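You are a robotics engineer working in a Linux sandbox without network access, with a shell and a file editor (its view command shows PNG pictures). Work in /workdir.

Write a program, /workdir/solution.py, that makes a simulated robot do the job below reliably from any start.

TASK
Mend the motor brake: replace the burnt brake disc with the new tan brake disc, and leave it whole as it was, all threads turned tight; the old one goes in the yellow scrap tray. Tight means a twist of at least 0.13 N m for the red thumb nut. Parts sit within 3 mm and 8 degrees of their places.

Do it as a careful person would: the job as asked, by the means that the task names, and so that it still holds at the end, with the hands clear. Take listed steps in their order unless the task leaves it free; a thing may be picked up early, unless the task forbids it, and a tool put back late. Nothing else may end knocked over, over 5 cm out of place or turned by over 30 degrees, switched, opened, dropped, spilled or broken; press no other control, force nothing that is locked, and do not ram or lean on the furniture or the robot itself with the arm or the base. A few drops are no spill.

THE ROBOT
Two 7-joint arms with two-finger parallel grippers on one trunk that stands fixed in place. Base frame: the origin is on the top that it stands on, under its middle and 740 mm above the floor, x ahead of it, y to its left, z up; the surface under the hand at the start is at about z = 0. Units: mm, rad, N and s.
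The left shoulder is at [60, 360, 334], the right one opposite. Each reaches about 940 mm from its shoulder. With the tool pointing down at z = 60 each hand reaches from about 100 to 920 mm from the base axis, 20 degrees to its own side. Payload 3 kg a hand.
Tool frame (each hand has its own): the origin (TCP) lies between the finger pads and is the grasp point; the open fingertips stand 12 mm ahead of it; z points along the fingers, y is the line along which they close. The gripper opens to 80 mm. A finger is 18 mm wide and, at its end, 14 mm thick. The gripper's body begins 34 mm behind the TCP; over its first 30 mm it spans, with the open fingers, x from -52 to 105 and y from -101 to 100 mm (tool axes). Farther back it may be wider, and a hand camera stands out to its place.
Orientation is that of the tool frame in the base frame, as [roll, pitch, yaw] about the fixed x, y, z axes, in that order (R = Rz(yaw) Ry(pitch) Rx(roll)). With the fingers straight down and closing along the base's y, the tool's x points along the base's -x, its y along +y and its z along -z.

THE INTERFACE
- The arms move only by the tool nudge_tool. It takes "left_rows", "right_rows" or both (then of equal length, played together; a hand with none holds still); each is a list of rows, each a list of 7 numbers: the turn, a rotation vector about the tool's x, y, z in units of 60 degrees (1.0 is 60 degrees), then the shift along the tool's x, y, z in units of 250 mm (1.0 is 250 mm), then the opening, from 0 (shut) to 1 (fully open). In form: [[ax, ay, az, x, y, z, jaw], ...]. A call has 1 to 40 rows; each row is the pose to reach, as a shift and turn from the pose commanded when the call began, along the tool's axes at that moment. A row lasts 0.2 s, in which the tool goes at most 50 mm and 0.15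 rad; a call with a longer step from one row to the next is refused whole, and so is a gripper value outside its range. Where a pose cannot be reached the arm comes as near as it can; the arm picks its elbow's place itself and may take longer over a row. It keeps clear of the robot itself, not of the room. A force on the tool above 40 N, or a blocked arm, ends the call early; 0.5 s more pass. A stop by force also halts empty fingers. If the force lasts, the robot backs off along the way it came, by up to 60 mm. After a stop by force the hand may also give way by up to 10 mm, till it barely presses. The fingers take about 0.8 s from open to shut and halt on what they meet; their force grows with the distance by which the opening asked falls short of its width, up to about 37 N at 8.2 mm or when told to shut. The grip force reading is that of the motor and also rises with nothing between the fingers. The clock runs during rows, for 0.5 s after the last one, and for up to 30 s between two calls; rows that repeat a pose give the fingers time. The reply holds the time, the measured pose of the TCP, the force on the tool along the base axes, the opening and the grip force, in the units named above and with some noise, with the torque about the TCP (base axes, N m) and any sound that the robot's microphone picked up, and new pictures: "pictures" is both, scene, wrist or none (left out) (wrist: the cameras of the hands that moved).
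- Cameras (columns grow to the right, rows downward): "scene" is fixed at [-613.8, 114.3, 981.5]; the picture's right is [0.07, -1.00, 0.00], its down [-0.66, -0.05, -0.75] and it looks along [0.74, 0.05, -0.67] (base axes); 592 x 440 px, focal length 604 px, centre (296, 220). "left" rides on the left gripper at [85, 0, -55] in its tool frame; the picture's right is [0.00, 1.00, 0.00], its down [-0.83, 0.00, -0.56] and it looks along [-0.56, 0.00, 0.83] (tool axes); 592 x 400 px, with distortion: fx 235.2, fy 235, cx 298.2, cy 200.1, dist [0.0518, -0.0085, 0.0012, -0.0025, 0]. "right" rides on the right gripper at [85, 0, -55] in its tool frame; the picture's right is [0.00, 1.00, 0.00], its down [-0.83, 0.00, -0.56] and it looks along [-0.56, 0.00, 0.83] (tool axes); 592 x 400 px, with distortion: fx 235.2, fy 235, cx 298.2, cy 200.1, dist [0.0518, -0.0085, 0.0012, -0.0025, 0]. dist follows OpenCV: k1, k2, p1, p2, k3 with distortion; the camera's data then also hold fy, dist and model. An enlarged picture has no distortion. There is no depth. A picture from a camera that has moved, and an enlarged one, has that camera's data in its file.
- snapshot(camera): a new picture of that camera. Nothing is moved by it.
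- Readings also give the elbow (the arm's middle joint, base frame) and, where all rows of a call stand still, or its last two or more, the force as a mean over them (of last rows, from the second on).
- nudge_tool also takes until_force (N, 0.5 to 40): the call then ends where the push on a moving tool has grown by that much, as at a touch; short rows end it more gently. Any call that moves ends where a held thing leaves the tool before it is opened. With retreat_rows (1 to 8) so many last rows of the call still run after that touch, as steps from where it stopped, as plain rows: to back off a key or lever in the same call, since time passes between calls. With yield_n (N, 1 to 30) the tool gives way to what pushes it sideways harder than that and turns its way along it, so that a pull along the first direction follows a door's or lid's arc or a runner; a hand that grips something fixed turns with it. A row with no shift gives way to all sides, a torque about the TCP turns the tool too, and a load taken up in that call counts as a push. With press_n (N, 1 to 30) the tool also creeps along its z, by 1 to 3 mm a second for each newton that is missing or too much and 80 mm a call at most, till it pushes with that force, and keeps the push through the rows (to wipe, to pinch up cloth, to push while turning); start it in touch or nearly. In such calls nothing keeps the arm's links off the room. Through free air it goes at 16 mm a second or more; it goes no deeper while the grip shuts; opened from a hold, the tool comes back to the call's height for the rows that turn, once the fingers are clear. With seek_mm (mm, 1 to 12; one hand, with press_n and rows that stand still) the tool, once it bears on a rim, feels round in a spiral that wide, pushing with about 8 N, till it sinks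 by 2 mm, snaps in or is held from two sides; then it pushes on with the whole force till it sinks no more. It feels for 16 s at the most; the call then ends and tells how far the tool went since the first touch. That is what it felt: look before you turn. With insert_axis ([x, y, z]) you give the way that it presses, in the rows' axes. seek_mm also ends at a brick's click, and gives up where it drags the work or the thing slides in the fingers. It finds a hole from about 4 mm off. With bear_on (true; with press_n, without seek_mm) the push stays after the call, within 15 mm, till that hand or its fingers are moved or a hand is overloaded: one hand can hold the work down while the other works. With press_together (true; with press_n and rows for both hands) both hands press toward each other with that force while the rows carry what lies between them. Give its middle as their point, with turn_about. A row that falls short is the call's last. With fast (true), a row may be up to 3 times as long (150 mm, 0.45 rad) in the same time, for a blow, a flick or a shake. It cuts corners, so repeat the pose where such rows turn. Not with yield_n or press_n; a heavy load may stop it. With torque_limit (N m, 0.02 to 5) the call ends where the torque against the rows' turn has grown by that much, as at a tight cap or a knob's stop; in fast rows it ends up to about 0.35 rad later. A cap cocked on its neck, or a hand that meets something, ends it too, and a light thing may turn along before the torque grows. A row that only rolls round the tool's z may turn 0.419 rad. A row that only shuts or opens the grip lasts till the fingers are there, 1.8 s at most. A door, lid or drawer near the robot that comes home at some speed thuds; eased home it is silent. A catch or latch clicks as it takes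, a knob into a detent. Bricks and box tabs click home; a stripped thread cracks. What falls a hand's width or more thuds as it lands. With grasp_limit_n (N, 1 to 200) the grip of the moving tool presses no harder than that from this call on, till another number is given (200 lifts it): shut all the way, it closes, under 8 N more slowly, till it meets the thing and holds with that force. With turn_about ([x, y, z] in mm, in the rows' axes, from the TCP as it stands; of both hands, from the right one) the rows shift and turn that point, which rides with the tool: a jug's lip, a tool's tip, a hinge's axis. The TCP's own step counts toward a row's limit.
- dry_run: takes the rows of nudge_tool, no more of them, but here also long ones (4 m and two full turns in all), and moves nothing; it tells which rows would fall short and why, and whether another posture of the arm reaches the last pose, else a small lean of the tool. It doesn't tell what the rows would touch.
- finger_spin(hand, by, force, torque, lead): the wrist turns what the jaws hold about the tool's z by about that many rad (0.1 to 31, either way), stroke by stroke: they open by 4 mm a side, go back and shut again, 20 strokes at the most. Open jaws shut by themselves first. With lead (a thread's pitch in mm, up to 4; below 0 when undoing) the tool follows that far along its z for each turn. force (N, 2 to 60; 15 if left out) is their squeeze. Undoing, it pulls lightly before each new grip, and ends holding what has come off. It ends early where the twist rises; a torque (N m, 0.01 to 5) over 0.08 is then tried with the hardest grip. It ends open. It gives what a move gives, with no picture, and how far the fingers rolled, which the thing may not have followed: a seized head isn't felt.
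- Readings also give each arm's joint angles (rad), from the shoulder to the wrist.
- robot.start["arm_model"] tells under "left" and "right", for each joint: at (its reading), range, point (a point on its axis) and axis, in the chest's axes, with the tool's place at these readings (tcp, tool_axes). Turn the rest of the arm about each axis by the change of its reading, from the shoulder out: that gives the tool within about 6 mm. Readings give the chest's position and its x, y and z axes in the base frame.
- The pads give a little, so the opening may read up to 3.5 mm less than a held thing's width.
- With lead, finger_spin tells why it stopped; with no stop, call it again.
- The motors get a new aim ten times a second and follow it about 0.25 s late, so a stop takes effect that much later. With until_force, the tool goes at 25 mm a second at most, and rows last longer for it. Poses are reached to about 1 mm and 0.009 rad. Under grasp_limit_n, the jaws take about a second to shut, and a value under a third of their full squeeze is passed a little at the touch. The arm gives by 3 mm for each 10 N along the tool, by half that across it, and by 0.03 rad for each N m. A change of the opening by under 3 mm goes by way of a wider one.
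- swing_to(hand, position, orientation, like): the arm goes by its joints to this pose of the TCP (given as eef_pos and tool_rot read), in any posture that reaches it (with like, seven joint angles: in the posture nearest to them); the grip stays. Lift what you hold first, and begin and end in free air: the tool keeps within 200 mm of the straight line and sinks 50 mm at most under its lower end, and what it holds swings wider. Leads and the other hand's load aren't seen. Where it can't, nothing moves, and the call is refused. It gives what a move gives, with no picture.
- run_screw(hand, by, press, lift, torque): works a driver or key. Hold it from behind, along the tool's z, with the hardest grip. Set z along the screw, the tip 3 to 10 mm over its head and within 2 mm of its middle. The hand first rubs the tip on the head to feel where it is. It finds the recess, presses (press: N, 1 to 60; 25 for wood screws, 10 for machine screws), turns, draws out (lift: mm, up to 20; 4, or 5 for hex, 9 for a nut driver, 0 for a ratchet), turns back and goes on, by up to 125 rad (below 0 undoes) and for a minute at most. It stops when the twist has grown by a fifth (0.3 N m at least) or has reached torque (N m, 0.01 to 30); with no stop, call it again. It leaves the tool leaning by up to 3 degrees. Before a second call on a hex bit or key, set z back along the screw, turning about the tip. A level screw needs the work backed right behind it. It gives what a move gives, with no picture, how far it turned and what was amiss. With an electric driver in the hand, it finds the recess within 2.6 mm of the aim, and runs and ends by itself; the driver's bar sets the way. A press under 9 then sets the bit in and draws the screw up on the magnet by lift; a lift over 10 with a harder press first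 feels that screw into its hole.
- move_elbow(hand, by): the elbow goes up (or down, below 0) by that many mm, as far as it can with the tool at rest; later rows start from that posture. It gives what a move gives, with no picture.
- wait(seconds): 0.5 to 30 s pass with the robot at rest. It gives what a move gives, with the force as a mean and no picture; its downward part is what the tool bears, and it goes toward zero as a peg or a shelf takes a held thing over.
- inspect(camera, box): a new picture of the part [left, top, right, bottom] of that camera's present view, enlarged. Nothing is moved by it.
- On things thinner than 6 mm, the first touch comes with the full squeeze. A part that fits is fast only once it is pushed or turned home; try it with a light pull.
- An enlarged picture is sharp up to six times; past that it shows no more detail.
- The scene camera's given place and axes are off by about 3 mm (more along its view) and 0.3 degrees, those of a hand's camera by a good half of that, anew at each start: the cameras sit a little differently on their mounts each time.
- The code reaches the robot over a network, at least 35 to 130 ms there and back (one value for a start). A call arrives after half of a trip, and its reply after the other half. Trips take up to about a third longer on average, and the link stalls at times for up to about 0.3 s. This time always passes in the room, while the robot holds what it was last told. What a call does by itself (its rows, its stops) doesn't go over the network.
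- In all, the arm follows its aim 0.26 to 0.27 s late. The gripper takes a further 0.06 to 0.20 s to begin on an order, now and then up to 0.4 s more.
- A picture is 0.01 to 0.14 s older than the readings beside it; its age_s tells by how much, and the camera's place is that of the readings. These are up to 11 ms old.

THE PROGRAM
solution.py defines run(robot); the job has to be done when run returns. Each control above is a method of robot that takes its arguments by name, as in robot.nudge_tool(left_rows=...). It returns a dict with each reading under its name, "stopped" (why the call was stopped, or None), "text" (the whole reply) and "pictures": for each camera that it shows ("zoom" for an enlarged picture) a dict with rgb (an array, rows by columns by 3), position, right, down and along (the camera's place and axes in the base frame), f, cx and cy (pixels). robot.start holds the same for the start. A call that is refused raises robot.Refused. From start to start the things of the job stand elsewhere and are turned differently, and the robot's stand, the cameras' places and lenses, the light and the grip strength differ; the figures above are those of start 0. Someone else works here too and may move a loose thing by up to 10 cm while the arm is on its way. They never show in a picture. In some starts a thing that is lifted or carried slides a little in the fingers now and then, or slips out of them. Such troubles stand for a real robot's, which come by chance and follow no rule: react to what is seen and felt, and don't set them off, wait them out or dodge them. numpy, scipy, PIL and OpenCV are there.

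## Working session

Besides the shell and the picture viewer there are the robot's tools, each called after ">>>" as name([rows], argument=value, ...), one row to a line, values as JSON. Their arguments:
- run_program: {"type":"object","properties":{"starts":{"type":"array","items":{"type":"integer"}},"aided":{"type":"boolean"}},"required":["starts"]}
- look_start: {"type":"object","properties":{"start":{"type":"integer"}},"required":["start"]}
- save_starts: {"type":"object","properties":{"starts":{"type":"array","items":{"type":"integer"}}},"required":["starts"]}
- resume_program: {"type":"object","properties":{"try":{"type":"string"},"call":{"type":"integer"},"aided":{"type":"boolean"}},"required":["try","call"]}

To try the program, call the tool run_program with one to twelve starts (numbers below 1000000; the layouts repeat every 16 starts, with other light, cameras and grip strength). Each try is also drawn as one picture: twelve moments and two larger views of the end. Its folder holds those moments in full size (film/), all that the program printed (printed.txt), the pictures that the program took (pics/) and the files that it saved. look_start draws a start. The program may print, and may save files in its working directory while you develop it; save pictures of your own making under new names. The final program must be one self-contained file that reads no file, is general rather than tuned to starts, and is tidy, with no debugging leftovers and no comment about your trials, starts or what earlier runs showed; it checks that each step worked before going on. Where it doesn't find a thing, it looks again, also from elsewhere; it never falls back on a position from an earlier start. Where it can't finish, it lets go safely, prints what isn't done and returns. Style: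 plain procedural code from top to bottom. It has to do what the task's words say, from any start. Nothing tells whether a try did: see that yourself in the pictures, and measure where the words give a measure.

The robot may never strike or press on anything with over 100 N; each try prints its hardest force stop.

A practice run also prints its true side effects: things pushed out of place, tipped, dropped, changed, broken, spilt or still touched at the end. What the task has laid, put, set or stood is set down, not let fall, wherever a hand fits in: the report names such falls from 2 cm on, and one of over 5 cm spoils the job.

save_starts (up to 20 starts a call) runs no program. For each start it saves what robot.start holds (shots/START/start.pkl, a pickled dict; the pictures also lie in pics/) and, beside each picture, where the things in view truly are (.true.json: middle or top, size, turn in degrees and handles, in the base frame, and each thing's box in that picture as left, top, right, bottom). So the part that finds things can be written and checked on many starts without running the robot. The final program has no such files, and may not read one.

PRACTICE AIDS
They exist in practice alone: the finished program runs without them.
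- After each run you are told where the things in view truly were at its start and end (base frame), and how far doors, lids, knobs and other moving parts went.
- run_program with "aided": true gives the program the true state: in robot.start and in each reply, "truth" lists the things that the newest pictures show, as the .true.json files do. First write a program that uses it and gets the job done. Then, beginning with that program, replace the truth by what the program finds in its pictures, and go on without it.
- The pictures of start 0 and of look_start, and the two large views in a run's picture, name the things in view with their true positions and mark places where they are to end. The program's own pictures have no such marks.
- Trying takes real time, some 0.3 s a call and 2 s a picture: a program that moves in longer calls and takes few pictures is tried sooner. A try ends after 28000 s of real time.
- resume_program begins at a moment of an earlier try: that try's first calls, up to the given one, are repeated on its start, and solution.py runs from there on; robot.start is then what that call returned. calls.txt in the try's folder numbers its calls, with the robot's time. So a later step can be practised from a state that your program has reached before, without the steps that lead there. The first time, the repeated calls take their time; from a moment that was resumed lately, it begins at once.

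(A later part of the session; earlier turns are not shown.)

```bash
cd /workdir; sed -n 1,420p dev/main.py
```

```text
"""Mend the motor brake with the right arm and its hand camera.

Lengths are in mm and angles in rad. A hand pose is [x, y, z, yaw, lean]: yaw is
the way the hand camera faces, lean tips the hand away from the camera's side.
A part's place is [x, y, z, yaw], taken at the middle of its underside.
"""
import cv2
import numpy as np
from scipy.linalg import null_space
from scipy.optimize import least_squares
from scipy.spatial.transform import Rotation

UP = np.array([0.0, 0.0, 1.0])
THIRD = 2 * np.pi / 3
STUD_RADIUS = 49.0
NUTS = ["nut 1", "nut 2", "nut 3"]
STROKE = 1.66  # the widest turn of a nut that keeps the fingers off the plate's boss
THREAD = 6.2  # how far a nut rises till it is free; its pitch is 1
CAMERA = np.array([85.0, 0.0, -55.0])  # in the tool frame
CAMERA_AXES = np.array([[0, -0.83, -0.56], [1, 0, 0], [0, -0.56, 0.83]])  # its right, down and along, as columns
SIGHT = np.array([-0.39, 0.0, 0.92])  # a line of sight that passes clear of the fingers
LEANS = sorted(0.06 * np.arange(-8, 9), key=abs)
CELL = 3.0
GRID = np.stack(np.meshgrid(np.arange(-200, 900, CELL), np.arange(-550, 700, CELL), indexing="ij"), -1)
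# Where the hand camera looks straight down on the bench: x, y, z and yaw.
LOOKOUTS = [(300, -120, 520, 0.8), (380, 80, 500, 0.7), (250, 80, 520, 1.2), (185, 135, 500, 1.35)]

now = {}  # the newest readings
world = {}  # what has been measured so far
solids = {}  # the blocks that the hand has to keep clear of, by name
places = {}  # where each loose part stands upright
doubts = {}  # where a part was last, if it is not known how it lies
seats = {}  # where each part belongs
held = {}  # the part in the hand, and its pose in the tool frame


# ---------------------------------------------------------------- geometry

def wrap(angle, period=2 * np.pi):
    return (angle + period / 2) % period - period / 2


def turn(axis, angle):
    return Rotation.from_euler(axis, angle).as_matrix()


def heading(angle):
    return np.array([np.cos(angle), np.sin(angle), 0.0])


def yaw_of(axes):
    return np.arctan2(axes[1, 0], axes[0, 0])


def tool_axes(yaw, lean):
    return turn("z", yaw) @ np.diag([-1.0, 1.0, -1.0]) @ turn("y", lean)


def lattice(xs, ys, zs):
    return np.stack(np.meshgrid(xs, ys, zs), -1).reshape(-1, 3)


def ring(radius, heights, at=(0, 0, 0)):
    """Points round a circle, on each of the heights."""
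    return np.array([at + radius * heading(a) + z * UP for z in heights for a in np.arange(64) * np.pi / 32])


def shape(shade, *rings):
    """A convex shape spanned by rings, with the shade by which it stands out in a picture."""
    return np.concatenate(rings), shade


# radius and flange: the size of its lower step; width and height: of its hub; seat: its underside when
# fitted; entry: its underside where it meets the fit; grip: the TCP over its underside; opening: of
# the jaws round it; period: its symmetry, if its turn matters; probe: the opening with which its
# height is felt, and the level that the fingertips meet; outline: its rim, then what shows on its top.
PARTS = {
    "cover": dict(radius=68, flange=59, width=34, height=79, seat=72, entry=78, grip=72, opening=60, period=None,
                  probe=(0, 79), outline=[shape("warm", ring(67.5, (0, 59))), shape("dark", ring(16.8, (61, 78.3)))]),
    "wheel": dict(radius=24, flange=2, width=21, height=17, seat=108, entry=121, grip=15.5, opening=36, period=None,
                  probe=(0, 17), outline=[shape("dark", ring(23.85, (0.5, 2.3))), shape("light", ring(10.85, (2.3, 16.9)))]),
    "nut": dict(radius=10, flange=14, width=19, height=14, seat=91, entry=104, grip=14.5, opening=27, period=None,
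                probe=(6, 14), outline=[shape("red", ring(9.75, (3.6, 13.6)), ring(6.8, (0.3,)))],
                underside=[shape("light", ring(6.8, (0.3,)))]),
    "plate": dict(radius=58, flange=5, width=46, height=17, seat=86, entry=104, grip=19, opening=56, period=THIRD,
                  probe=(56, 5), outline=[shape("warm", *[ring(9, (1, 3.7), STUD_RADIUS * heading(k * THIRD)) for k in range(3)])]),
    "disc": dict(radius=28, flange=8, width=25, height=19, seat=78, entry=121, grip=21, opening=38, period=np.pi / 2,
                 probe=(38, 8), outline=[shape("warm", ring(27.95, (0, 7.6))), shape("cool", ring(13, (18.6,)))]),
}
PARTS["burnt"] = dict(PARTS["disc"], outline=[shape("dark", ring(27.95, (0, 7.6)))])
TRAY = [shape("warm", *[ring(12, (0, 30), corner) for corner in lattice([-58, 58], [-48, 48], [0])])]
# Points on the gripper's body, on its camera and round the wrist, in the tool frame.
GRIPPER = np.concatenate([
    lattice([-20, -10, 0, 10, 20], np.linspace(-101, 101, 21), [-35]),
    lattice([-23, 23], np.linspace(-101, 101, 21), [-47, -60, -80, -110]),
    lattice([-27, 27], np.linspace(-40, 40, 9), [-47, -58]),
    lattice([-31, 31], np.linspace(-40, 40, 9), [-70, -95]),
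    lattice([-53, -42, -32], np.linspace(-17, 17, 5), [-45, -58, -70, -84]),
    *[lattice([x], np.linspace(-13, 13, 4), [z]) for x, z in ((75, -62), (85, -56), (95, -50), (102, -59), (108, -68))],
    lattice([40, 50, 60, 70], [0], [-75]),
    ring(70, [-150])[::4],
])


def fingers(opening, margin=0):
    """The corners of each finger, in the tool frame."""
    across = [-9 - margin, 9 + margin]
    corners = np.concatenate([lattice(across, [-margin, 15 + margin], [12 + margin, -8]), lattice(across, [28 + margin], [-24]),
                              lattice(across, [14 - margin, 33 + margin], [-36])]) + [0, opening / 2, 0]
    return corners, corners * [1, -1, 1]


def kind_of(name):
    return name.split()[0]


def on_brake(name):
    return name in places and places[name][2] > 40


def loose_seat(name):
    """Where a part rests when it is merely laid in its place."""
    return seats[name] + [0, 0, THREAD * (kind_of(name) == "nut"), 0]


def fitted():
    """The names of the brake and of the parts on it."""
    return ["brake"] + [name for name in places if on_brake(name)]


def in_tray(point):
    return gap(np.array([*point[:2], 0]), world["tray"]) < 0


# ---------------------------------------------------------------- pictures

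def camera_frame(picture):
    """The camera's place and axes, with the measured error of its mount taken out."""
    axes = np.column_stack([picture["right"], picture["down"], picture["along"]])
    fix = world["mount"]
    return picture["position"] + axes @ fix[:3], axes @ Rotation.from_rotvec(fix[3:]).as_matrix()


def project(picture, points):
    eye, axes = camera_frame(picture)
    d = (points - eye) @ axes
    x, y = np.moveaxis(d[..., :2] / np.maximum(d[..., 2:], 1.0), -1, 0).clip(-2, 2)
    if "dist" in picture:
        k1, k2, p1, p2, k3 = picture["dist"]
        r2 = x * x + y * y
        gain = 1 + r2 * (k1 + r2 * (k2 + r2 * k3))
        x, y = x * gain + 2 * p1 * x * y + p2 * (r2 + 2 * x * x), y * gain + p1 * (r2 + 2 * y * y) + 2 * p2 * x * y
    return np.stack([picture["f"] * x + picture["cx"], picture.get("fy", picture["f"]) * y + picture["cy"]], -1)


def shade_of(picture, shade):
    """One number for each pixel that grows with the named shade; none where the fingers show."""
    if shade not in picture:
        r, g, b = cv2.GaussianBlur(picture["rgb"].astype(np.float32), (0, 0), 0.8).transpose(2, 0, 1)
        warm, light = (r - b) / (r + b + 30), np.log(r + g + b + 60) / 3
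        unstriped = cv2.morphologyEx(light, cv2.MORPH_OPEN, cv2.getStructuringElement(cv2.MORPH_ELLIPSE, (11, 11)))
        red = (r - g - 0.6 * np.maximum(g - b, 0)) / (r + g + 30)
        (eye, axes), mask = camera_frame(picture), np.ones_like(r)
        for finger in fingers(picture["opening"], 2):
            corners = project(picture, eye + (finger - CAMERA) @ CAMERA_AXES @ axes.T)
            cv2.fillConvexPoly(mask, cv2.convexHull(corners.astype(np.int32)), np.nan)
        picture.update(warm=warm * mask, cool=-warm * mask, light=light * mask, dark=-unstriped * mask, red=red * mask)
    return picture[shade]


def sample(picture, shade, pixels):
    pixels = pixels.astype(np.float32)
    return cv2.remap(shade_of(picture, shade), pixels[..., 0], pixels[..., 1], cv2.INTER_LINEAR, borderValue=np.nan)


def plan_view(picture, z):
    """What the picture shows on the level z, as maps over GRID."""
    pixels = project(picture, np.dstack([GRID, np.full(GRID.shape[:2], z)]))
    warm, red, light = (sample(picture, shade, pixels) for shade in ("warm", "red", "light"))
    blue = np.nanpercentile(picture["warm"], 15)
    bench = warm < 0.5 * blue
    other = np.isfinite(warm) & ~bench
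    return dict(bench=bench, other=other, light=np.nan_to_num(light, nan=np.nanmedian(picture["light"])), red=red > 0.12,
                warm=(warm > 0.08) & (red < 0.16), grey=other & (warm < 0.08))


def around(layer, inner, outer):
    """The mean of a map over a ring about each cell."""
    steps = np.arange(-int(outer / CELL), int(outer / CELL) + 1) * CELL
    distance = np.hypot(*np.meshgrid(steps, steps))
    kernel = ((distance >= inner) & (distance <= outer)).astype(np.float32)
    return cv2.filter2D(layer.astype(np.float32), -1, kernel / kernel.sum(), borderType=cv2.BORDER_CONSTANT)


def likeness(kind, picture):
    """A map of how well a thing of this kind on the bench, or the fitted cover, explains the picture."""
    if kind in ("cover", "brake"):
        v = plan_view(picture, 59 + (PARTS["cover"]["seat"] if kind == "brake" else 0))
        knob = np.clip(10 * (around(v["light"], 32, 60) - around(v["light"], 0, 14)), 0, 1)
        footed = around(world["room"] == 0, 0, 50) if kind == "brake" else 1
        return around(v["other"], 30, 62) ** 4 * knob * footed * np.clip(2.2 * around(v["bench"], 73, 84), 0, 1)
    if kind == "tray":
        v = plan_view(picture, 25)
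        return around(v["warm"], 0, 62) - around(v["warm"], 95, 110)
    v = plan_view(picture, 2 if kind == "wheel" else 7)
    ground = v["bench"] | v["warm"]
    if kind == "nut":
        return (around(v["red"], 0, 8) - around(v["red"], 16, 22)) * np.clip(3 * around(ground, 18, 30), 0, 1)
    if kind == "burnt":
        darker = np.clip(8 * (around(v["light"], 33, 40) - around(v["light"], 0, 24)), 0, 1)
        return darker * around(v["other"], 0, 24) ** 2 * around(ground, 33, 40) ** 3
    if kind == "wheel":
        return around(v["grey"], 0, 21) ** 2 * np.clip(1.3 * around(v["bench"], 30, 38), 0, 1)
    if kind == "plate":
        return around(v["warm"], 18, 32) * np.clip(4 * around(v["warm"], 36, 48), 0, 1) - around(v["warm"], 64, 74)
    return (around(v["warm"], 16, 26) - 0.5 * around(v["warm"], 0, 8) - 2 * around(v["warm"], 33, 42)) \
        * np.clip(3 * around(v["bench"], 33, 42), 0, 1)


def hidden(picture, blocks):
    """A map of the bench that lies under these blocks, or behind them as the picture sees it."""
    cells, eye = np.dstack([GRID, np.zeros(GRID.shape[:2])]), picture["position"]
    return np.any([gap(cells + z / eye[2] * (eye - cells), block) < 0
                   for block in blocks for z in np.arange(0, min(block[2], eye[2]), 31)], axis=0)


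def spots(kind, pictures, taken=()):
    """Roughly where such a thing may stand within the arm's reach, apart from the taken blocks; likeliest first."""
    blocks = [*solids["robot"], *solids["leaflet"], *taken]
    score = np.max([likeness(kind, picture) * ~hidden(picture, blocks) for picture in pictures], axis=0)
    score[(GRID[..., 0] < -60) | (world["edge"] == 0) | (np.linalg.norm(GRID - world["shoulder"], axis=-1) > 850)] = 0
    score, found = cv2.GaussianBlur(score, (0, 0), 1.0), []
    while score.max() > 0.45 and len(found) < 3:
        near = np.linalg.norm(GRID - GRID[np.unravel_index(score.argmax(), score.shape)], axis=-1) < 35
        found.append(np.array([*GRID[near & (score > 0.9 * score.max())].mean(axis=0), 0]))
        score[near] = 0
    return found


def map_bench(pictures):
    """Note where the bench is bare, and where the leaflet stands on it."""
    views = [plan_view(picture, 0) for picture in pictures]
    bare = np.any([v["bench"] for v in views], axis=0)
    covered = np.any([v["other"] for v in views], axis=0) & ~bare
    _, labels, stats, _ = cv2.connectedComponentsWithStats(
        cv2.morphologyEx(bare.astype(np.uint8), cv2.MORPH_OPEN, np.ones((3, 3))))
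    bare = labels == 1 + stats[1:, cv2.CC_STAT_AREA].argmax()
    world["room"] = CELL * cv2.distanceTransform(bare.astype(np.uint8), cv2.DIST_L2, 5)
    top = cv2.fillConvexPoly(np.zeros(bare.shape, np.uint8), cv2.convexHull(cv2.findNonZero(bare.astype(np.uint8))), 1)
    world["edge"] = CELL * cv2.distanceTransform(top, cv2.DIST_L2, 5)
    best, middle = 1.2, (np.array(bare.shape) - 1) / 2
    cells = np.stack(np.meshgrid(np.arange(520), np.arange(520), indexing="ij"), -1) - 260.0
    for yaw in np.radians(np.arange(-100, 101, 2)):
        at = (cells @ turn("z", yaw)[:2, :2].T + middle).astype(np.float32)
        free, full = (cv2.remap(m.astype(np.float32), at[..., 1], at[..., 0], cv2.INTER_LINEAR) for m in (bare, covered))
        score = (patch(free, -110, 0, 20, 400) + patch(free, -80, 224, 30, 20) / 2 + patch(free, -80, -224, 30, 20) / 2
                 + patch(full, -85, 0, 20, 410) - 1 - 4 * patch(free, 0, 0, 185, 410))
        if score.max() > best:
            best, index = score.max(), np.unravel_index(score.argmax(), score.shape)
            solids["leaflet"] = [solid(GRID[0, 0] + CELL * at[index], 6, 275, yaw, (112, 215), slope=1.8)]


def patch(layer, x, y, length, width):
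    """The mean of a map over a rectangle whose middle lies at x, y from each cell."""
    mean = cv2.blur(layer, (int(width / CELL) | 1, int(length / CELL) | 1))
    return np.roll(mean, (-round(x / CELL), -round(y / CELL)), axis=(0, 1))


def silhouette(picture, points, origin, axes, count=64):
    """The points of a convex shape that show as its edge, and their outward normals; in its own frame."""
    eye, middle = axes.T @ (camera_frame(picture)[0] - origin), points.mean(axis=0)
    flat = (points - eye) @ null_space([middle - eye]) / ((points - eye) @ (middle - eye))[:, None]
    loop = cv2.convexHull((1e6 * flat).astype(np.float32), returnPoints=False)[:, 0]
    loop = np.append(loop, loop[0])
    lengths = np.append(0, np.cumsum(np.linalg.norm(np.diff(flat[loop], axis=0), axis=1)))
    steps = (np.arange(count) + 0.5) * lengths[-1] / count
    edge = np.column_stack([np.interp(steps, lengths, column) for column in points[loop].T])
    normals = np.cross(np.diff(points[loop], axis=0)[np.searchsorted(lengths, steps) - 1], edge - eye)
    return edge, normals * (np.sign(np.sum(normals * (edge - middle), axis=1)) / np.linalg.norm(normals, axis=1))[:, None]


def find_edges(picture, curve, origin, axes, reach):
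    """Search across the edge of a shape for the sharpest fall of its shade.

    Returns the points at which one is found, its pixels, the steps across it in mm for
    each pixel, and how many points were in view.
    """
    edge, normals = silhouette(picture, curve[0], origin, axes)
    points = origin + edge @ axes.T
    pixels = project(picture, points)
    across = project(picture, points + normals @ axes.T) - pixels
    scale = np.linalg.norm(across, axis=1, keepdims=True) + 1e-9
    across = across / scale
    steps = np.linspace(-1, 1, 61) * max(reach * scale.mean(), 3.5)
    values = sample(picture, curve[1], pixels[:, None] + steps[:, None] * across[:, None])
    fall = (values[:, :-2] - values[:, 2:]) / (steps[2] - steps[0])
    shown = np.isfinite(fall).all(axis=1)
    fall = np.nan_to_num(fall)
    best, steepest = fall.argmax(axis=1), fall.max(axis=1)
    steps = steps[1:-1]
    weight = np.clip(fall - 0.6 * steepest[:, None], 0, None) * (np.abs(steps - steps[best, None]) < 2.5)
    offset = weight @ steps / (weight.sum(axis=1) + 1e-9)
    found = shown & (steepest > 0.006) & (best > 0) & (best < len(steps) - 1)
    return edge[found], (pixels + offset[:, None] * across)[found], (across / scale)[found], shown.sum()


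def fit_outline(pictures, outline, origin, axes, spread, reach):
    """Fit a pose to the edges in the pictures; return it and the share of the outline that agrees.

    spread is the expected error of the shift and of the turn along the axes (0 holds one fixed).
    With six numbers more, the error of the camera's mount is fitted as well.
    """
    spread = np.array(spread, float)
    free = np.flatnonzero(spread)
    views = [(picture, curve) for picture in pictures for curve in outline]

    def pose(x):
        full = np.zeros(len(spread))
        full[free] = x * spread[free]
        if len(full) > 6:
            world["mount"] = full[6:]
        return origin + axes @ full[:3], axes @ Rotation.from_rotvec(full[3:6]).as_matrix()

    def misses(x):
        at, turned = pose(x)
        return np.concatenate([np.sum((project(picture, at + edge @ turned.T) - pixels) * across, axis=1)
                               for (picture, _), (edge, pixels, across, _) in zip(views, edges)])

    def cost(x):
        miss = misses(x) / (0.15 * max(span, 1))
        return np.concatenate([0.5 * np.sign(miss) * np.sqrt(np.log1p(miss ** 2)), x])

    x = np.zeros(len(free))
    for span in (reach, reach, reach / 2, reach / 4 + 0.3, 0.9, 0.9):
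        edges = [find_edges(*view, *pose(x), span) for view in views]
        x = least_squares(cost, x, max_nfev=10).x
    slack = np.maximum(0.45, 0.8 * np.linalg.norm(np.concatenate([edge[2] for edge in edges]), axis=1))
    share = np.sum(np.abs(misses(x)) < slack) / max(sum(edge[3] for edge in edges), 30)
    return (*pose(x), share)


def contrast(pictures, outline, origins, axes, band):
    """For each origin, the share of the outline along which the shade falls within a band."""
    falls = []
    for picture in pictures:
        for points, shade in outline:
            edge, normals = silhouette(picture, points, origins.mean(axis=0), axes, 20)
            inner, outer = (sample(picture, shade, project(picture, origins[:, None] + (edge + side * normals) @ axes.T))
                            for side in (-band, band))
            falls.append(np.nan_to_num(np.clip((inner - outer) / 0.1, -1, 1)))
    return np.mean(falls, axis=(0, 2))


def attitudes(kind):
    """The ways in which a part may lie, as axes; the cover and the plate cannot be turned over."""
    tilts = (0, 0.2, 0.4) if kind in ("cover", "plate") else np.linspace(0, np.pi, 11)
    yaws = np.arange(0, THIRD, 0.21) if kind == "plate" else [0]
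    return [turn("z", way) @ turn("y", tilt) @ turn("z", yaw - way) for tilt in tilts for yaw in yaws
            for way in np.linspace(0, 2 * np.pi, 1 + int(13 * np.sin(tilt)), endpoint=False)]


def fit_fallen(pictures, kind, point, reach):
    """The origin and axes of a part within reach of a point, however it lies; None if none is there."""
    part, guesses, fits = PARTS[kind], [], []
    others = [place[:3] for name, place in places.items() if kind_of(name) == kind]
    for axes in attitudes(kind):
        face = part["outline"][1:] if axes[2, 2] > 0 else part.get("underside", [])
        outline, middle = part["outline"][:1] + face * bool(abs(axes[2, 2]) > 0.7), part["height"] / 2 * axes[:, 2]
        origin, lowest = point - middle, (part_points(kind) @ axes[2]).min()
        for span in (reach, reach / 4):
            origins = origin + lattice(*[np.linspace(-span, span, 13)] * 3)
            score = contrast(pictures, outline, origins, axes, span / 10 + 1)
            score[origins[:, 2] + lowest < -2 - span / 10] = -1
            for other in others:
                score[np.linalg.norm(origins + middle - other - part["height"] / 2 * UP, axis=1) < 14] = -1
            origin = origins[score.argmax()]
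        guesses.append((score.max(), outline, origin, axes))
    for _, outline, *pose in sorted(guesses, key=lambda guess: -guess[0])[:12]:
        origin, axes, share = fit_outline(pictures, outline, *pose, [4, 4, 4, 0.2, 0.2, 0.2 * (kind == "plate")], 4)
        sunk = max(-2 - origin[2] - (part_points(kind) @ axes[2]).min(), 0)
        fits.append((share + 0.1 * len(outline) - 0.1 * sunk + 0.03 * axes[2, 2], origin, axes))
    merit, origin, axes = max(fits, key=lambda fit: fit[0])
    return (origin, axes) if merit > 0.6 else None


def level_view(picture, shade, origin, axes, radius):
    """A round patch of a part's plane as seen from above, with each pixel's place as a complex number."""
    steps = np.linspace(-radius, radius, 141)
    x, y = np.meshgrid(steps, steps, indexing="ij")
    values = sample(picture, shade, project(picture, origin + np.dstack([x, y, 0 * x]) @ axes.T))
    return np.nan_to_num(values, nan=float(np.nanmedian(picture[shade]))), x + 1j * y


def square_turn(pictures, origin, axes):
    """The turn of the square hole in a disc's hub, from the directions of the edges round it."""
    total = 0
    for picture in pictures:
        values, at = level_view(picture, "light", origin + 18 * axes[:, 2], axes, 12)
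        dx, dy = np.gradient(cv2.GaussianBlur(values, (0, 0), 1.2))
        slope = (dx + 1j * dy)[(np.abs(at) > 6) & (np.abs(at) < 11)]
        total += np.sum(np.abs(slope) * np.exp(4j * np.angle(slope)))
    return np.angle(total) / 4


def plate_turn(picture, place):
    """The turn of the plate's corners, roughly."""
    values, at = level_view(picture, "warm", place[:3] + 4 * UP, np.eye(3), 58)
    return np.angle(np.sum((values * np.exp(3j * np.angle(at)))[(np.abs(at) > 36) & (np.abs(at) < 58)])) / 3


# ---------------------------------------------------------------- keeping clear

def solid(at, radius, height, yaw=0.0, half=(0, 0), slope=None):
    """An upright block with rounded sides; with a slope, it rises from its -x side."""
    return np.array(at[:2], float), radius, height, turn("z", yaw)[:2, :2], np.array(half, float), slope


def gap(points, block):
    """How far points lie outside a solid."""
    at, radius, height, axes, half, slope = block
```

```bash
cd /workdir; sed -n 420,860p dev/main.py
```

```text
    at, radius, height, axes, half, slope = block
    local = (points[..., :2] - at) @ axes
    aside = np.linalg.norm(np.maximum(np.abs(local) - half, 0), axis=-1) - radius
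    above = points[..., 2] - height
    if slope:
        above = np.maximum(above, (points[..., 2] - slope * (local[..., 0] + half[0])) / np.hypot(1, slope))
    return np.maximum(aside, above)


def part_points(kind):
    """Points on a part's underside, on its flange and on its hub, in its own frame."""
    part = PARTS[kind]
    steps = np.linspace(-1, 1, 2 * (part["radius"] // 10) + 3)
    face = lattice(steps, steps, [0])
    face /= np.maximum(np.linalg.norm(face, axis=1, keepdims=True), 1)
    return np.concatenate([face * part["radius"], face * part["radius"] + part["flange"] * UP,
                           face * part["width"] / 2 + part["height"] * UP])


def part_blocks(name):
    place, part = places[name], PARTS[kind_of(name)]
    hub = solid(place, part["width"] / 2, place[2] + part["height"])
    if name != "plate":
        return [hub, solid(place, part["radius"], place[2] + part["flange"])]
    return [hub] + [solid(place[:3] - 20 * heading(corner), 14, place[2] + part["flange"], corner, (0, 39))
                    for corner in place[3] + THIRD * np.arange(3)]


def obstacles(skip):
    things = {**solids, **{name: part_blocks(name) for name in places}}
    return [block for name, blocks in things.items() if name not in skip for block in blocks]


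def in_sight(point, radius, pose, skip):
    """Whether nothing stands between a circle about a point and the hand camera at this pose."""
    rim = ring(radius, [5], point[:3])[::4]
    rays = rim + np.linspace(0, 1, 40)[:, None, None] * (pose[:3] + tool_axes(*pose[3:]) @ CAMERA - rim)
    return all(gap(rays, block).min() > 0 for block in obstacles(skip))


def clearance(poses, opening, skip=()):
    """For each pose, the least gap between the hand, with what it holds, and the things round it."""
    body, points = np.concatenate([held.get("points", np.empty((0, 3))), *fingers(opening), GRIPPER]), []
    for pose in poses:
        hand_at = pose[:3] + body @ tool_axes(*pose[3:]).T
        forearm = hand_at[-16:] - 90 * heading(bearing(pose))
        points.append(np.concatenate([hand_at, forearm]))
    points = np.array(points)
    return np.min([gap(points, block).min(axis=1) for block in obstacles(skip)], axis=0)


def bearing(point):
    return np.arctan2(*(point[:2] - world["shoulder"])[::-1])


def in_reach(pose):
    """Whether the arm takes this pose without folding up, stretching out, running out of roll or meeting the bench."""
    axes = tool_axes(*pose[3:])
    stretch = np.linalg.norm((pose[:3] - 207 * axes[:, 2])[:2] - world["shoulder"])
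    return 335 < stretch < 790 and -1.8 < pose[3] - bearing(pose) < 3.4 and pose[2] + (GRIPPER @ axes[2]).min() > 5


# ---------------------------------------------------------------- moving

def note(reply):
    """Keep the readings. The aim is the hand's place without the scatter of the single move."""
    now.update(reply)
    if np.linalg.norm(tool()[0] - world["aim"]) > 6:
        world["aim"] = tool()[0]
    return reply


def tool():
    return np.array(now["right_eef_pos"], float), Rotation.from_euler("xyz", now["right_tool_rot"]).as_matrix()


def hand():
    position, axes = tool()
    middle = bearing(position) + 0.8
    yaw = middle + wrap(np.arctan2(-axes[0, 1], axes[1, 1]) - middle)
    return np.array([*position, yaw, np.arctan2(axes[2, 0], -axes[2, 2])])


def raised(pose, by):
    return pose + [0, 0, by, 0, 0]


def path(start, goals, step):
    poses = []
    for goal in goals:
        count = int(max(np.linalg.norm((goal - start)[:3]) / step, np.linalg.norm((goal - start)[3:]) / 0.13)) + 1
        poses += [start + (goal - start) * k / count for k in range(1, count + 1)]
        start = goal
    return poses


def rows_for(poses):
    position, axes = world["aim"], tool()[1]
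    rows, last = [], np.zeros(3)
    for pose in poses:
        spin = Rotation.from_matrix(axes.T @ tool_axes(*pose[3:])).as_rotvec()
        last = spin if np.linalg.norm(spin - last) < np.pi else spin * (1 - 2 * np.pi / np.linalg.norm(spin))
        rows.append([*last * 3 / np.pi, *axes.T @ (pose[:3] - position) / 250, world["opening"] / 80])
    return rows


def roll_row(angle, opening=0):
    return [0, 0, angle * 3 / np.pi, 0, 0, 0, opening / 80]


def play(robot, rows, **options):
    """Play rows and tell whether they ran through; a part that has left the fingers is a trouble."""
    shift = tool()[1] @ rows[-1][3:6] * 250
    reply = robot.nudge_tool(right_rows=rows, **options)
    world["aim"] = world["aim"] + shift
    stopped = note(reply)["stopped"]
    trust = 1 if stopped or "press_n" in options else 0.25 * shift.any()
    world["aim"] += trust * (tool()[0] - world["aim"])
    if held and now["right_grip_width"] < min(held["width"], PARTS[kind_of(held["name"])]["width"]) - 6:
        name = held["name"]
        held.clear()
        raise RuntimeError(f"the {name} slipped out of the fingers")
    return not stopped


def move(robot, *goals, step=30, **options):
    poses = path(hand(), goals, step)
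    return all(play(robot, rows_for(poses[k:k + 40]), **options) for k in range(0, len(poses), 40))


def set_jaws(robot, opening):
    world["opening"] = min(opening, 80)
    for _ in range(3):
        if play(robot, [roll_row(0, world["opening"])]):
            return


def ways_to(goal):
    """Ways to a pose, each as low as is safe: straight there, then with the turn made over the brake."""
    start = hand()
    if np.abs(goal - start)[[0, 1]].max() < 8 and np.abs(goal - start)[3:].max() < 0.03:
        yield [goal]
        return
    routes = [[start, goal]]
    if "cover" in seats:
        hub = seats["cover"][:2]
        yaws = np.clip([start[3], goal[3]], bearing(hub) - 1.75, bearing(hub) + 3.35)
        routes.append([start, np.array([*hub, 0, yaws[0], start[4]]), np.array([*hub, 0, yaws[1], goal[4]]), goal])
    for route in routes:
        for z in np.arange(min(start[2], goal[2]), 460, 15):
            way = [np.array([*pose[:2], z, *pose[3:]]) for pose in route]
            way[0][2], way[-1][2] = max(z, start[2]), max(z, goal[2])
            if clearance(path(way[0], way, 20), max(world["opening"], now["right_grip_width"])).min() > 14:
                yield way + [goal]
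                break


def travel(robot, way):
    """Follow a way in short legs, lifting the elbow whenever it has swung out to the side."""
    poses = path(hand(), way, 30)
    for k in range(0, len(poses), 10):
        if not play(robot, rows_for(poses[k:k + 10])):
            raise RuntimeError("the hand met something on its way")
        if abs((now["right_elbow"][:2] - world["shoulder"]) @ heading(bearing(hand()) + np.pi / 2)[:2]) > 100:
            note(robot.move_elbow(hand="right", by=120))


def approach(robot, poses, height, needed=True):
    """Travel to this height over the first pose that the arm can take, and return that pose."""
    for pose in poses:
        for way in ways_to(raised(pose, height)):
            trial = path(hand(), way + [pose], 40)
            if "every row is in reach" in robot.dry_run(right_rows=rows_for(trial[::-1 - len(trial) // 40][::-1]))["text"]:
                travel(robot, way)
                if np.linalg.norm((hand() - way[-1])[:3]) < 6:
                    return pose
                break
    if needed:
        raise RuntimeError("the hand cannot get there")
    return None


def free_poses(pose_at, opening, skip, leans, yaw, least=0):
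    """Poses pose_at(yaw, lean) that keep clear, best first: with the first lean, roomy, near the yaw and not failed before."""
    facing = bearing(pose_at(0, 0))
    poses = [pose_at(facing + swing, lean) for lean in leans for swing in np.arange(-1.75, 3.4, np.pi / 36)]
    poses = np.array([pose for pose in poses if in_reach(pose)])
    if not len(poses):
        return []
    room, lean = clearance(poses, opening, skip), np.abs(poses[:, 4] - leans[0])
    cost = (lean > 0) + 5 * lean + 12 / room.clip(1, 30) + 0.2 * np.abs(poses[:, 3] - yaw) \
        + 0.1 * (poses[:, 3] - facing - 0.5) ** 2 \
        + sum(20 * np.all(np.abs(poses - failed) < [15, 15, 15, 0.5, 0.2], axis=1) for failed in world["failed"])
    return [poses[k] for k in np.argsort(cost) if room[k] > least]


# ---------------------------------------------------------------- looking

def keep(reply, name):
    note(reply)
    return dict(reply["pictures"][name], tool=tool(), opening=now["right_grip_width"])


def look(robot):
    return keep(robot.snapshot(camera="right"), "right")


def zoom(robot, point, radius):
    """An enlarged picture of a ball of this radius about a point."""
    (position, axes), lens = tool(), world["lens"]
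    back = axes @ lens["tool"][1].T
    view = dict(lens, position=position + back @ (lens["position"] - lens["tool"][0]),
                **{key: back @ lens[key] for key in ("right", "down", "along")})
    size = np.array(lens["rgb"].shape[1::-1])
    half = np.clip(radius * lens["f"] / ((point - view["position"]) @ view["along"]) / size[1], 1 / 12, 0.5) * size
    middle = np.clip(project(view, point), half, size - half)
    return keep(robot.inspect(camera="right", box=[int(v) for v in (*(middle - half), *(middle + half))]), "zoom")


def lookouts(robot):
    """Pictures from high over the bench."""
    pictures = []
    for *eye, yaw in LOOKOUTS:
        pose = np.array([*(eye - tool_axes(yaw, 0.6) @ CAMERA), yaw, 0.6])
        approach(robot, [pose + [back, -back, 0, 0, 0] for back in (0, 20, 40, 60)], 0)
        pictures.append(look(robot))
    return pictures


def examine(robot, name, point, reach):
    """Look for a part about a point, from above and from two sides; return its origin and axes, or None."""
    radius, pictures = reach + PARTS[kind_of(name)]["radius"], []

    def pose_at(yaw, lean):
        return np.array([*(point - tool_axes(yaw, lean) @ (CAMERA + (230 + radius / 2) * SIGHT)), yaw, lean])

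    set_jaws(robot, 80)
    for lean, swing in ((0.4, 0.5), (-0.2, 1.7), (-0.2, -0.7)):
        poses = free_poses(pose_at, 80, (), [lean, lean + 0.2], bearing(point) + swing, 15)
        if lean < 0 and point[2] < 60:
            poses = sorted(poses, key=lambda pose: not in_sight(point, radius - reach, pose, ()))
        if approach(robot, poses, 0, needed=False) is not None:
            pictures.append(zoom(robot, point, radius))
    found = fit_fallen(pictures, kind_of(name), point, reach) if len(pictures) > 1 else None
    if found and name == "disc":
        return found[0], found[1] @ turn("z", square_turn(pictures, *found))
    return found


def hunches(robot, name):
    """Points about which a part may lie, likeliest first, each with how far off it may be."""
    kind, middle = kind_of(name), PARTS[kind_of(name)]["height"] / 2 * UP
    taken = [solid(place, PARTS[kind_of(other)]["radius"] + 4, place[2] + PARTS[kind_of(other)]["height"])
             for other, place in places.items()]
    taken += [solid(seats["cover"], 70, 100)] + [world["tray"]] * (kind in ("cover", "plate"))
    if name in doubts:
        yield doubts.pop(name)[:3] + middle, 25
    for at in spots(kind, [look(robot)], taken):
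        yield at + middle, 25
    yield np.array([*seats["cover"][:2], 95]) + middle / 2, 66
    for at in spots(kind, lookouts(robot), taken):
        yield at + middle, 25


def measure(robot, name):
    """The exact place of a part that stands upright about where it should, or None."""
    kind, part, place = kind_of(name), PARTS[kind_of(name)], places[name]
    picture = zoom(robot, place[:3] + part["height"] / 2 * UP, 1.15 * part["radius"] + 12)
    yaw = place[3] + wrap(plate_turn(picture, place) - place[3], THIRD) if kind == "plate" else place[3]
    spread = [8, 8, 3 * (kind == "cover"), 0, 0, 0.2 * (kind == "plate")]
    origin, axes, share = fit_outline([picture], part["outline"], place[:3], turn("z", yaw), spread, 8)
    if share < 0.6:
        return None
    yaw = square_turn([picture], origin, np.eye(3)) if kind == "disc" else yaw_of(axes)
    return np.array([*origin[:2], place[2], yaw])


def fit_tray(pictures):
    """The tray's middle and axes, or None if it does not show."""
    fits = [fit_outline(pictures, TRAY, at, turn("z", yaw), [15, 15, 0, 0, 0, 0.3], 24)
            for at in spots("tray", pictures)[:1] for yaw in np.arange(8) * np.pi / 8]
    middle, axes, share = max(fits, key=lambda fit: fit[2], default=(None, None, 0))
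    return (middle, axes) if share > 0.3 else None


def locate_tray(robot, pictures):
    fit = fit_tray(pictures) or fit_tray(lookouts(robot))
    if fit is None:
        raise RuntimeError("the tray is nowhere to be seen")
    middle, yaw = fit[0], yaw_of(fit[1])
    world["tray"] = solid(middle, 8, 31, yaw, (63, 53))
    solids["tray"] = [solid(middle + out * heading(side), 3, 31, side, (0, 126 - out))
                      for out, side in zip((68, 58, 68, 58), yaw + np.arange(4) * np.pi / 2)]


# ---------------------------------------------------------------- taking and putting

def pad_height(lean):
    """How far the middle of the pads' lower half stands over the lowest corner of the fingertips."""
    return 6 * np.cos(lean) + 9 * abs(np.sin(lean))


def grip_pose(kind, place, yaw, lean):
    """The pose that has the pads' lower half on the part's hub and the fingertips just over its flange."""
    pads = place[:3] + (PARTS[kind]["grip"] - 12 + pad_height(lean)) * UP
    return np.array([*(pads - 6 * tool_axes(yaw, lean)[:, 2]), yaw, lean])


def carry_pose(place, yaw, lean):
    """The pose that has the held part at this place."""
    axes = tool_axes(yaw, lean)
    return np.array([*(place[:3] - axes @ held["at"])[:2], place[2] - (held["points"] @ axes[2]).min(), yaw, lean])


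def held_place():
    position, axes = tool()
    return np.array([*(position + axes @ held["at"]), hand()[3] + held["yaw"]])


def upright_lean(axis, pose):
    """The lean at which a part with this axis stands upright, once it is gripped from this pose."""
    x, _, z = axis @ tool_axes(*pose[3:])
    return np.arctan2(x, -z)


def grasp(robot, name, origin, axes, askew=False):
    """Shut the jaws on a part and note how it lies in them."""
    set_jaws(robot, 0)
    places.pop(name, None)
    pose, width = hand(), now["right_grip_width"]
    if width < 8 if askew else abs(width - PARTS[kind_of(name)]["width"]) > 2.5:
        raise RuntimeError(f"the fingers did not close on the {name}")
    at, lean = (origin - pose[:3]) @ tool()[1] * [1, 0, 1], upright_lean(axes[:, 2], pose)
    held.update(name=name, at=at, lean=lean, yaw=yaw_of(axes) - pose[3], width=width, askew=askew,
                points=at + part_points(kind_of(name)) @ tool_axes(0, lean))


def release(robot):
    name, opening = held["name"], max(PARTS[kind_of(held["name"])]["opening"], held["width"] + 8)
    (doubts if held["askew"] else places)[name] = held_place()
    held.clear()
    set_jaws(robot, opening)
    move(robot, raised(hand(), 30))


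def descend(robot, name, pose):
    """Lower the open fingers round a part till they are there or touch."""
    if hand()[2] > pose[2] + 70 or np.any(np.abs(hand() - pose)[[0, 1, 3, 4]] > [8, 8, 0.03, 0.03]):
        approach(robot, [pose], 60)
    move(robot, pose, step=4, until_force=4)
    if hand()[2] > pose[2] + 4:
        world["failed"].append(pose)
        if name in places:
            doubts[name] = places.pop(name)
        raise RuntimeError(f"the hand met something over the {name}")


def take_askew(robot, name, origin, axes):
    """Take a part however it lies, by its hub or else its rim, leaning so that it can be turned upright."""
    part, axis = PARTS[kind_of(name)], axes[:, 2]
    floor, by_hub = origin[2] + (part_points(kind_of(name)) @ axis).min(), axis[2] > 0.8
    opening = part["opening"] + 4 if by_hub else min(2 * part["radius"] + 12, 80)

    def pose_at(yaw, lean):
        along = part["grip"] - 12 + pad_height(upright_lean(axis, [0, 0, 0, yaw, lean])) if by_hub else part["flange"] / 2
        pads = origin + along * axis
        pads[2] = max(pads[2], floor + 2 + pad_height(lean))
        return np.array([*(pads - 6 * tool_axes(yaw, lean)[:, 2]), yaw, lean])

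    def drawback(pose):
        across, lean = abs(axis @ tool_axes(*pose[3:])[:, 1]), upright_lean(axis, pose)
        return int(across / 0.15), round(max(lean - 0.8, -0.5 - lean, 0), 1)

    set_jaws(robot, opening)
    poses = free_poses(pose_at, opening, (), sorted(0.1 * np.arange(-7, 11), key=abs), hand()[3])
    descend(robot, name, approach(robot, sorted(poses, key=drawback), 60))
    grasp(robot, name, origin, axes, askew=True)


def recover(robot, name):
    """Find a part whose place is not known; if it lies askew or on top of something, stand it on the bench."""
    part = PARTS[kind_of(name)]
    for _ in range(6):
        if name in places:
            return
        found = next(filter(None, (examine(robot, name, *hunch) for hunch in hunches(robot, name))), None)
        if found is None:
            raise RuntimeError(f"the {name} is nowhere to be seen")
        origin, axes = found
        floor, level = 4 * in_tray(origin), axes[2, 2] > np.cos(3 / part["radius"])
        if (level and origin[2] < floor + 4) or (name == "burnt disc" and floor and origin[2] < 30):
            places[name] = np.array([*origin[:2], floor, yaw_of(axes)])
        elif level and name in NUTS and np.linalg.norm(origin - loose_seat(name)[:3]) < 4:
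            places[name] = loose_seat(name)
        else:
            doubts[name] = origin
            take_askew(robot, name, origin, axes)
            park(robot)
    raise RuntimeError(f"the {name} cannot be stood upright")


def pick(robot, name, leans=LEANS, yaw=None):
    """Look where a part is now, and take hold of it."""
    kind, part = kind_of(name), PARTS[kind_of(name)]
    for _ in range(5):
        recover(robot, name)
        if on_brake(name) and kind == "nut":
            return unscrew(robot, name)
        place, skip = places[name], fitted() if on_brake(name) else [name]
        set_jaws(robot, part["opening"])
        poses = free_poses(lambda *angles: grip_pose(kind, place, *angles), part["opening"], skip, leans,
                           hand()[3] if yaw is None else yaw)
        pose = approach(robot, poses, 60, needed=False)
        found = place if on_brake(name) and "plate" in seats else None
        if found is None and pose is not None and in_sight(place, part["radius"], hand(), skip):
            found = measure(robot, name)
        if found is None:
            doubts[name] = places.pop(name)
            recover(robot, name)
            set_jaws(robot, part["opening"])
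        else:
            places[name] = found
        if np.linalg.norm((places[name] - place)[:3]) < 3:
            if pose is None:
                raise RuntimeError(f"there is no room to grip the {name}")
            descend(robot, name, grip_pose(kind, places[name], *pose[3:]))
            return grasp(robot, name, places[name][:3], turn("z", places[name][3]))
    raise RuntimeError(f"the {name} was not found")


def lower(robot, pose):
    """Lower the held part till it bears; tell whether that was at about the expected height."""
    if move(robot, raised(pose, 8), step=5, until_force=4):
        if move(robot, raised(pose, -14), step=1.5, until_force=3):
            return False
    return hand()[2] < pose[2] + 10


def free_spots(name, others):
    """Spots of bare bench for a part, within easy reach and out of the way; best first."""
    radius, cells = PARTS[kind_of(name)]["radius"], GRID[::3, ::3]
```

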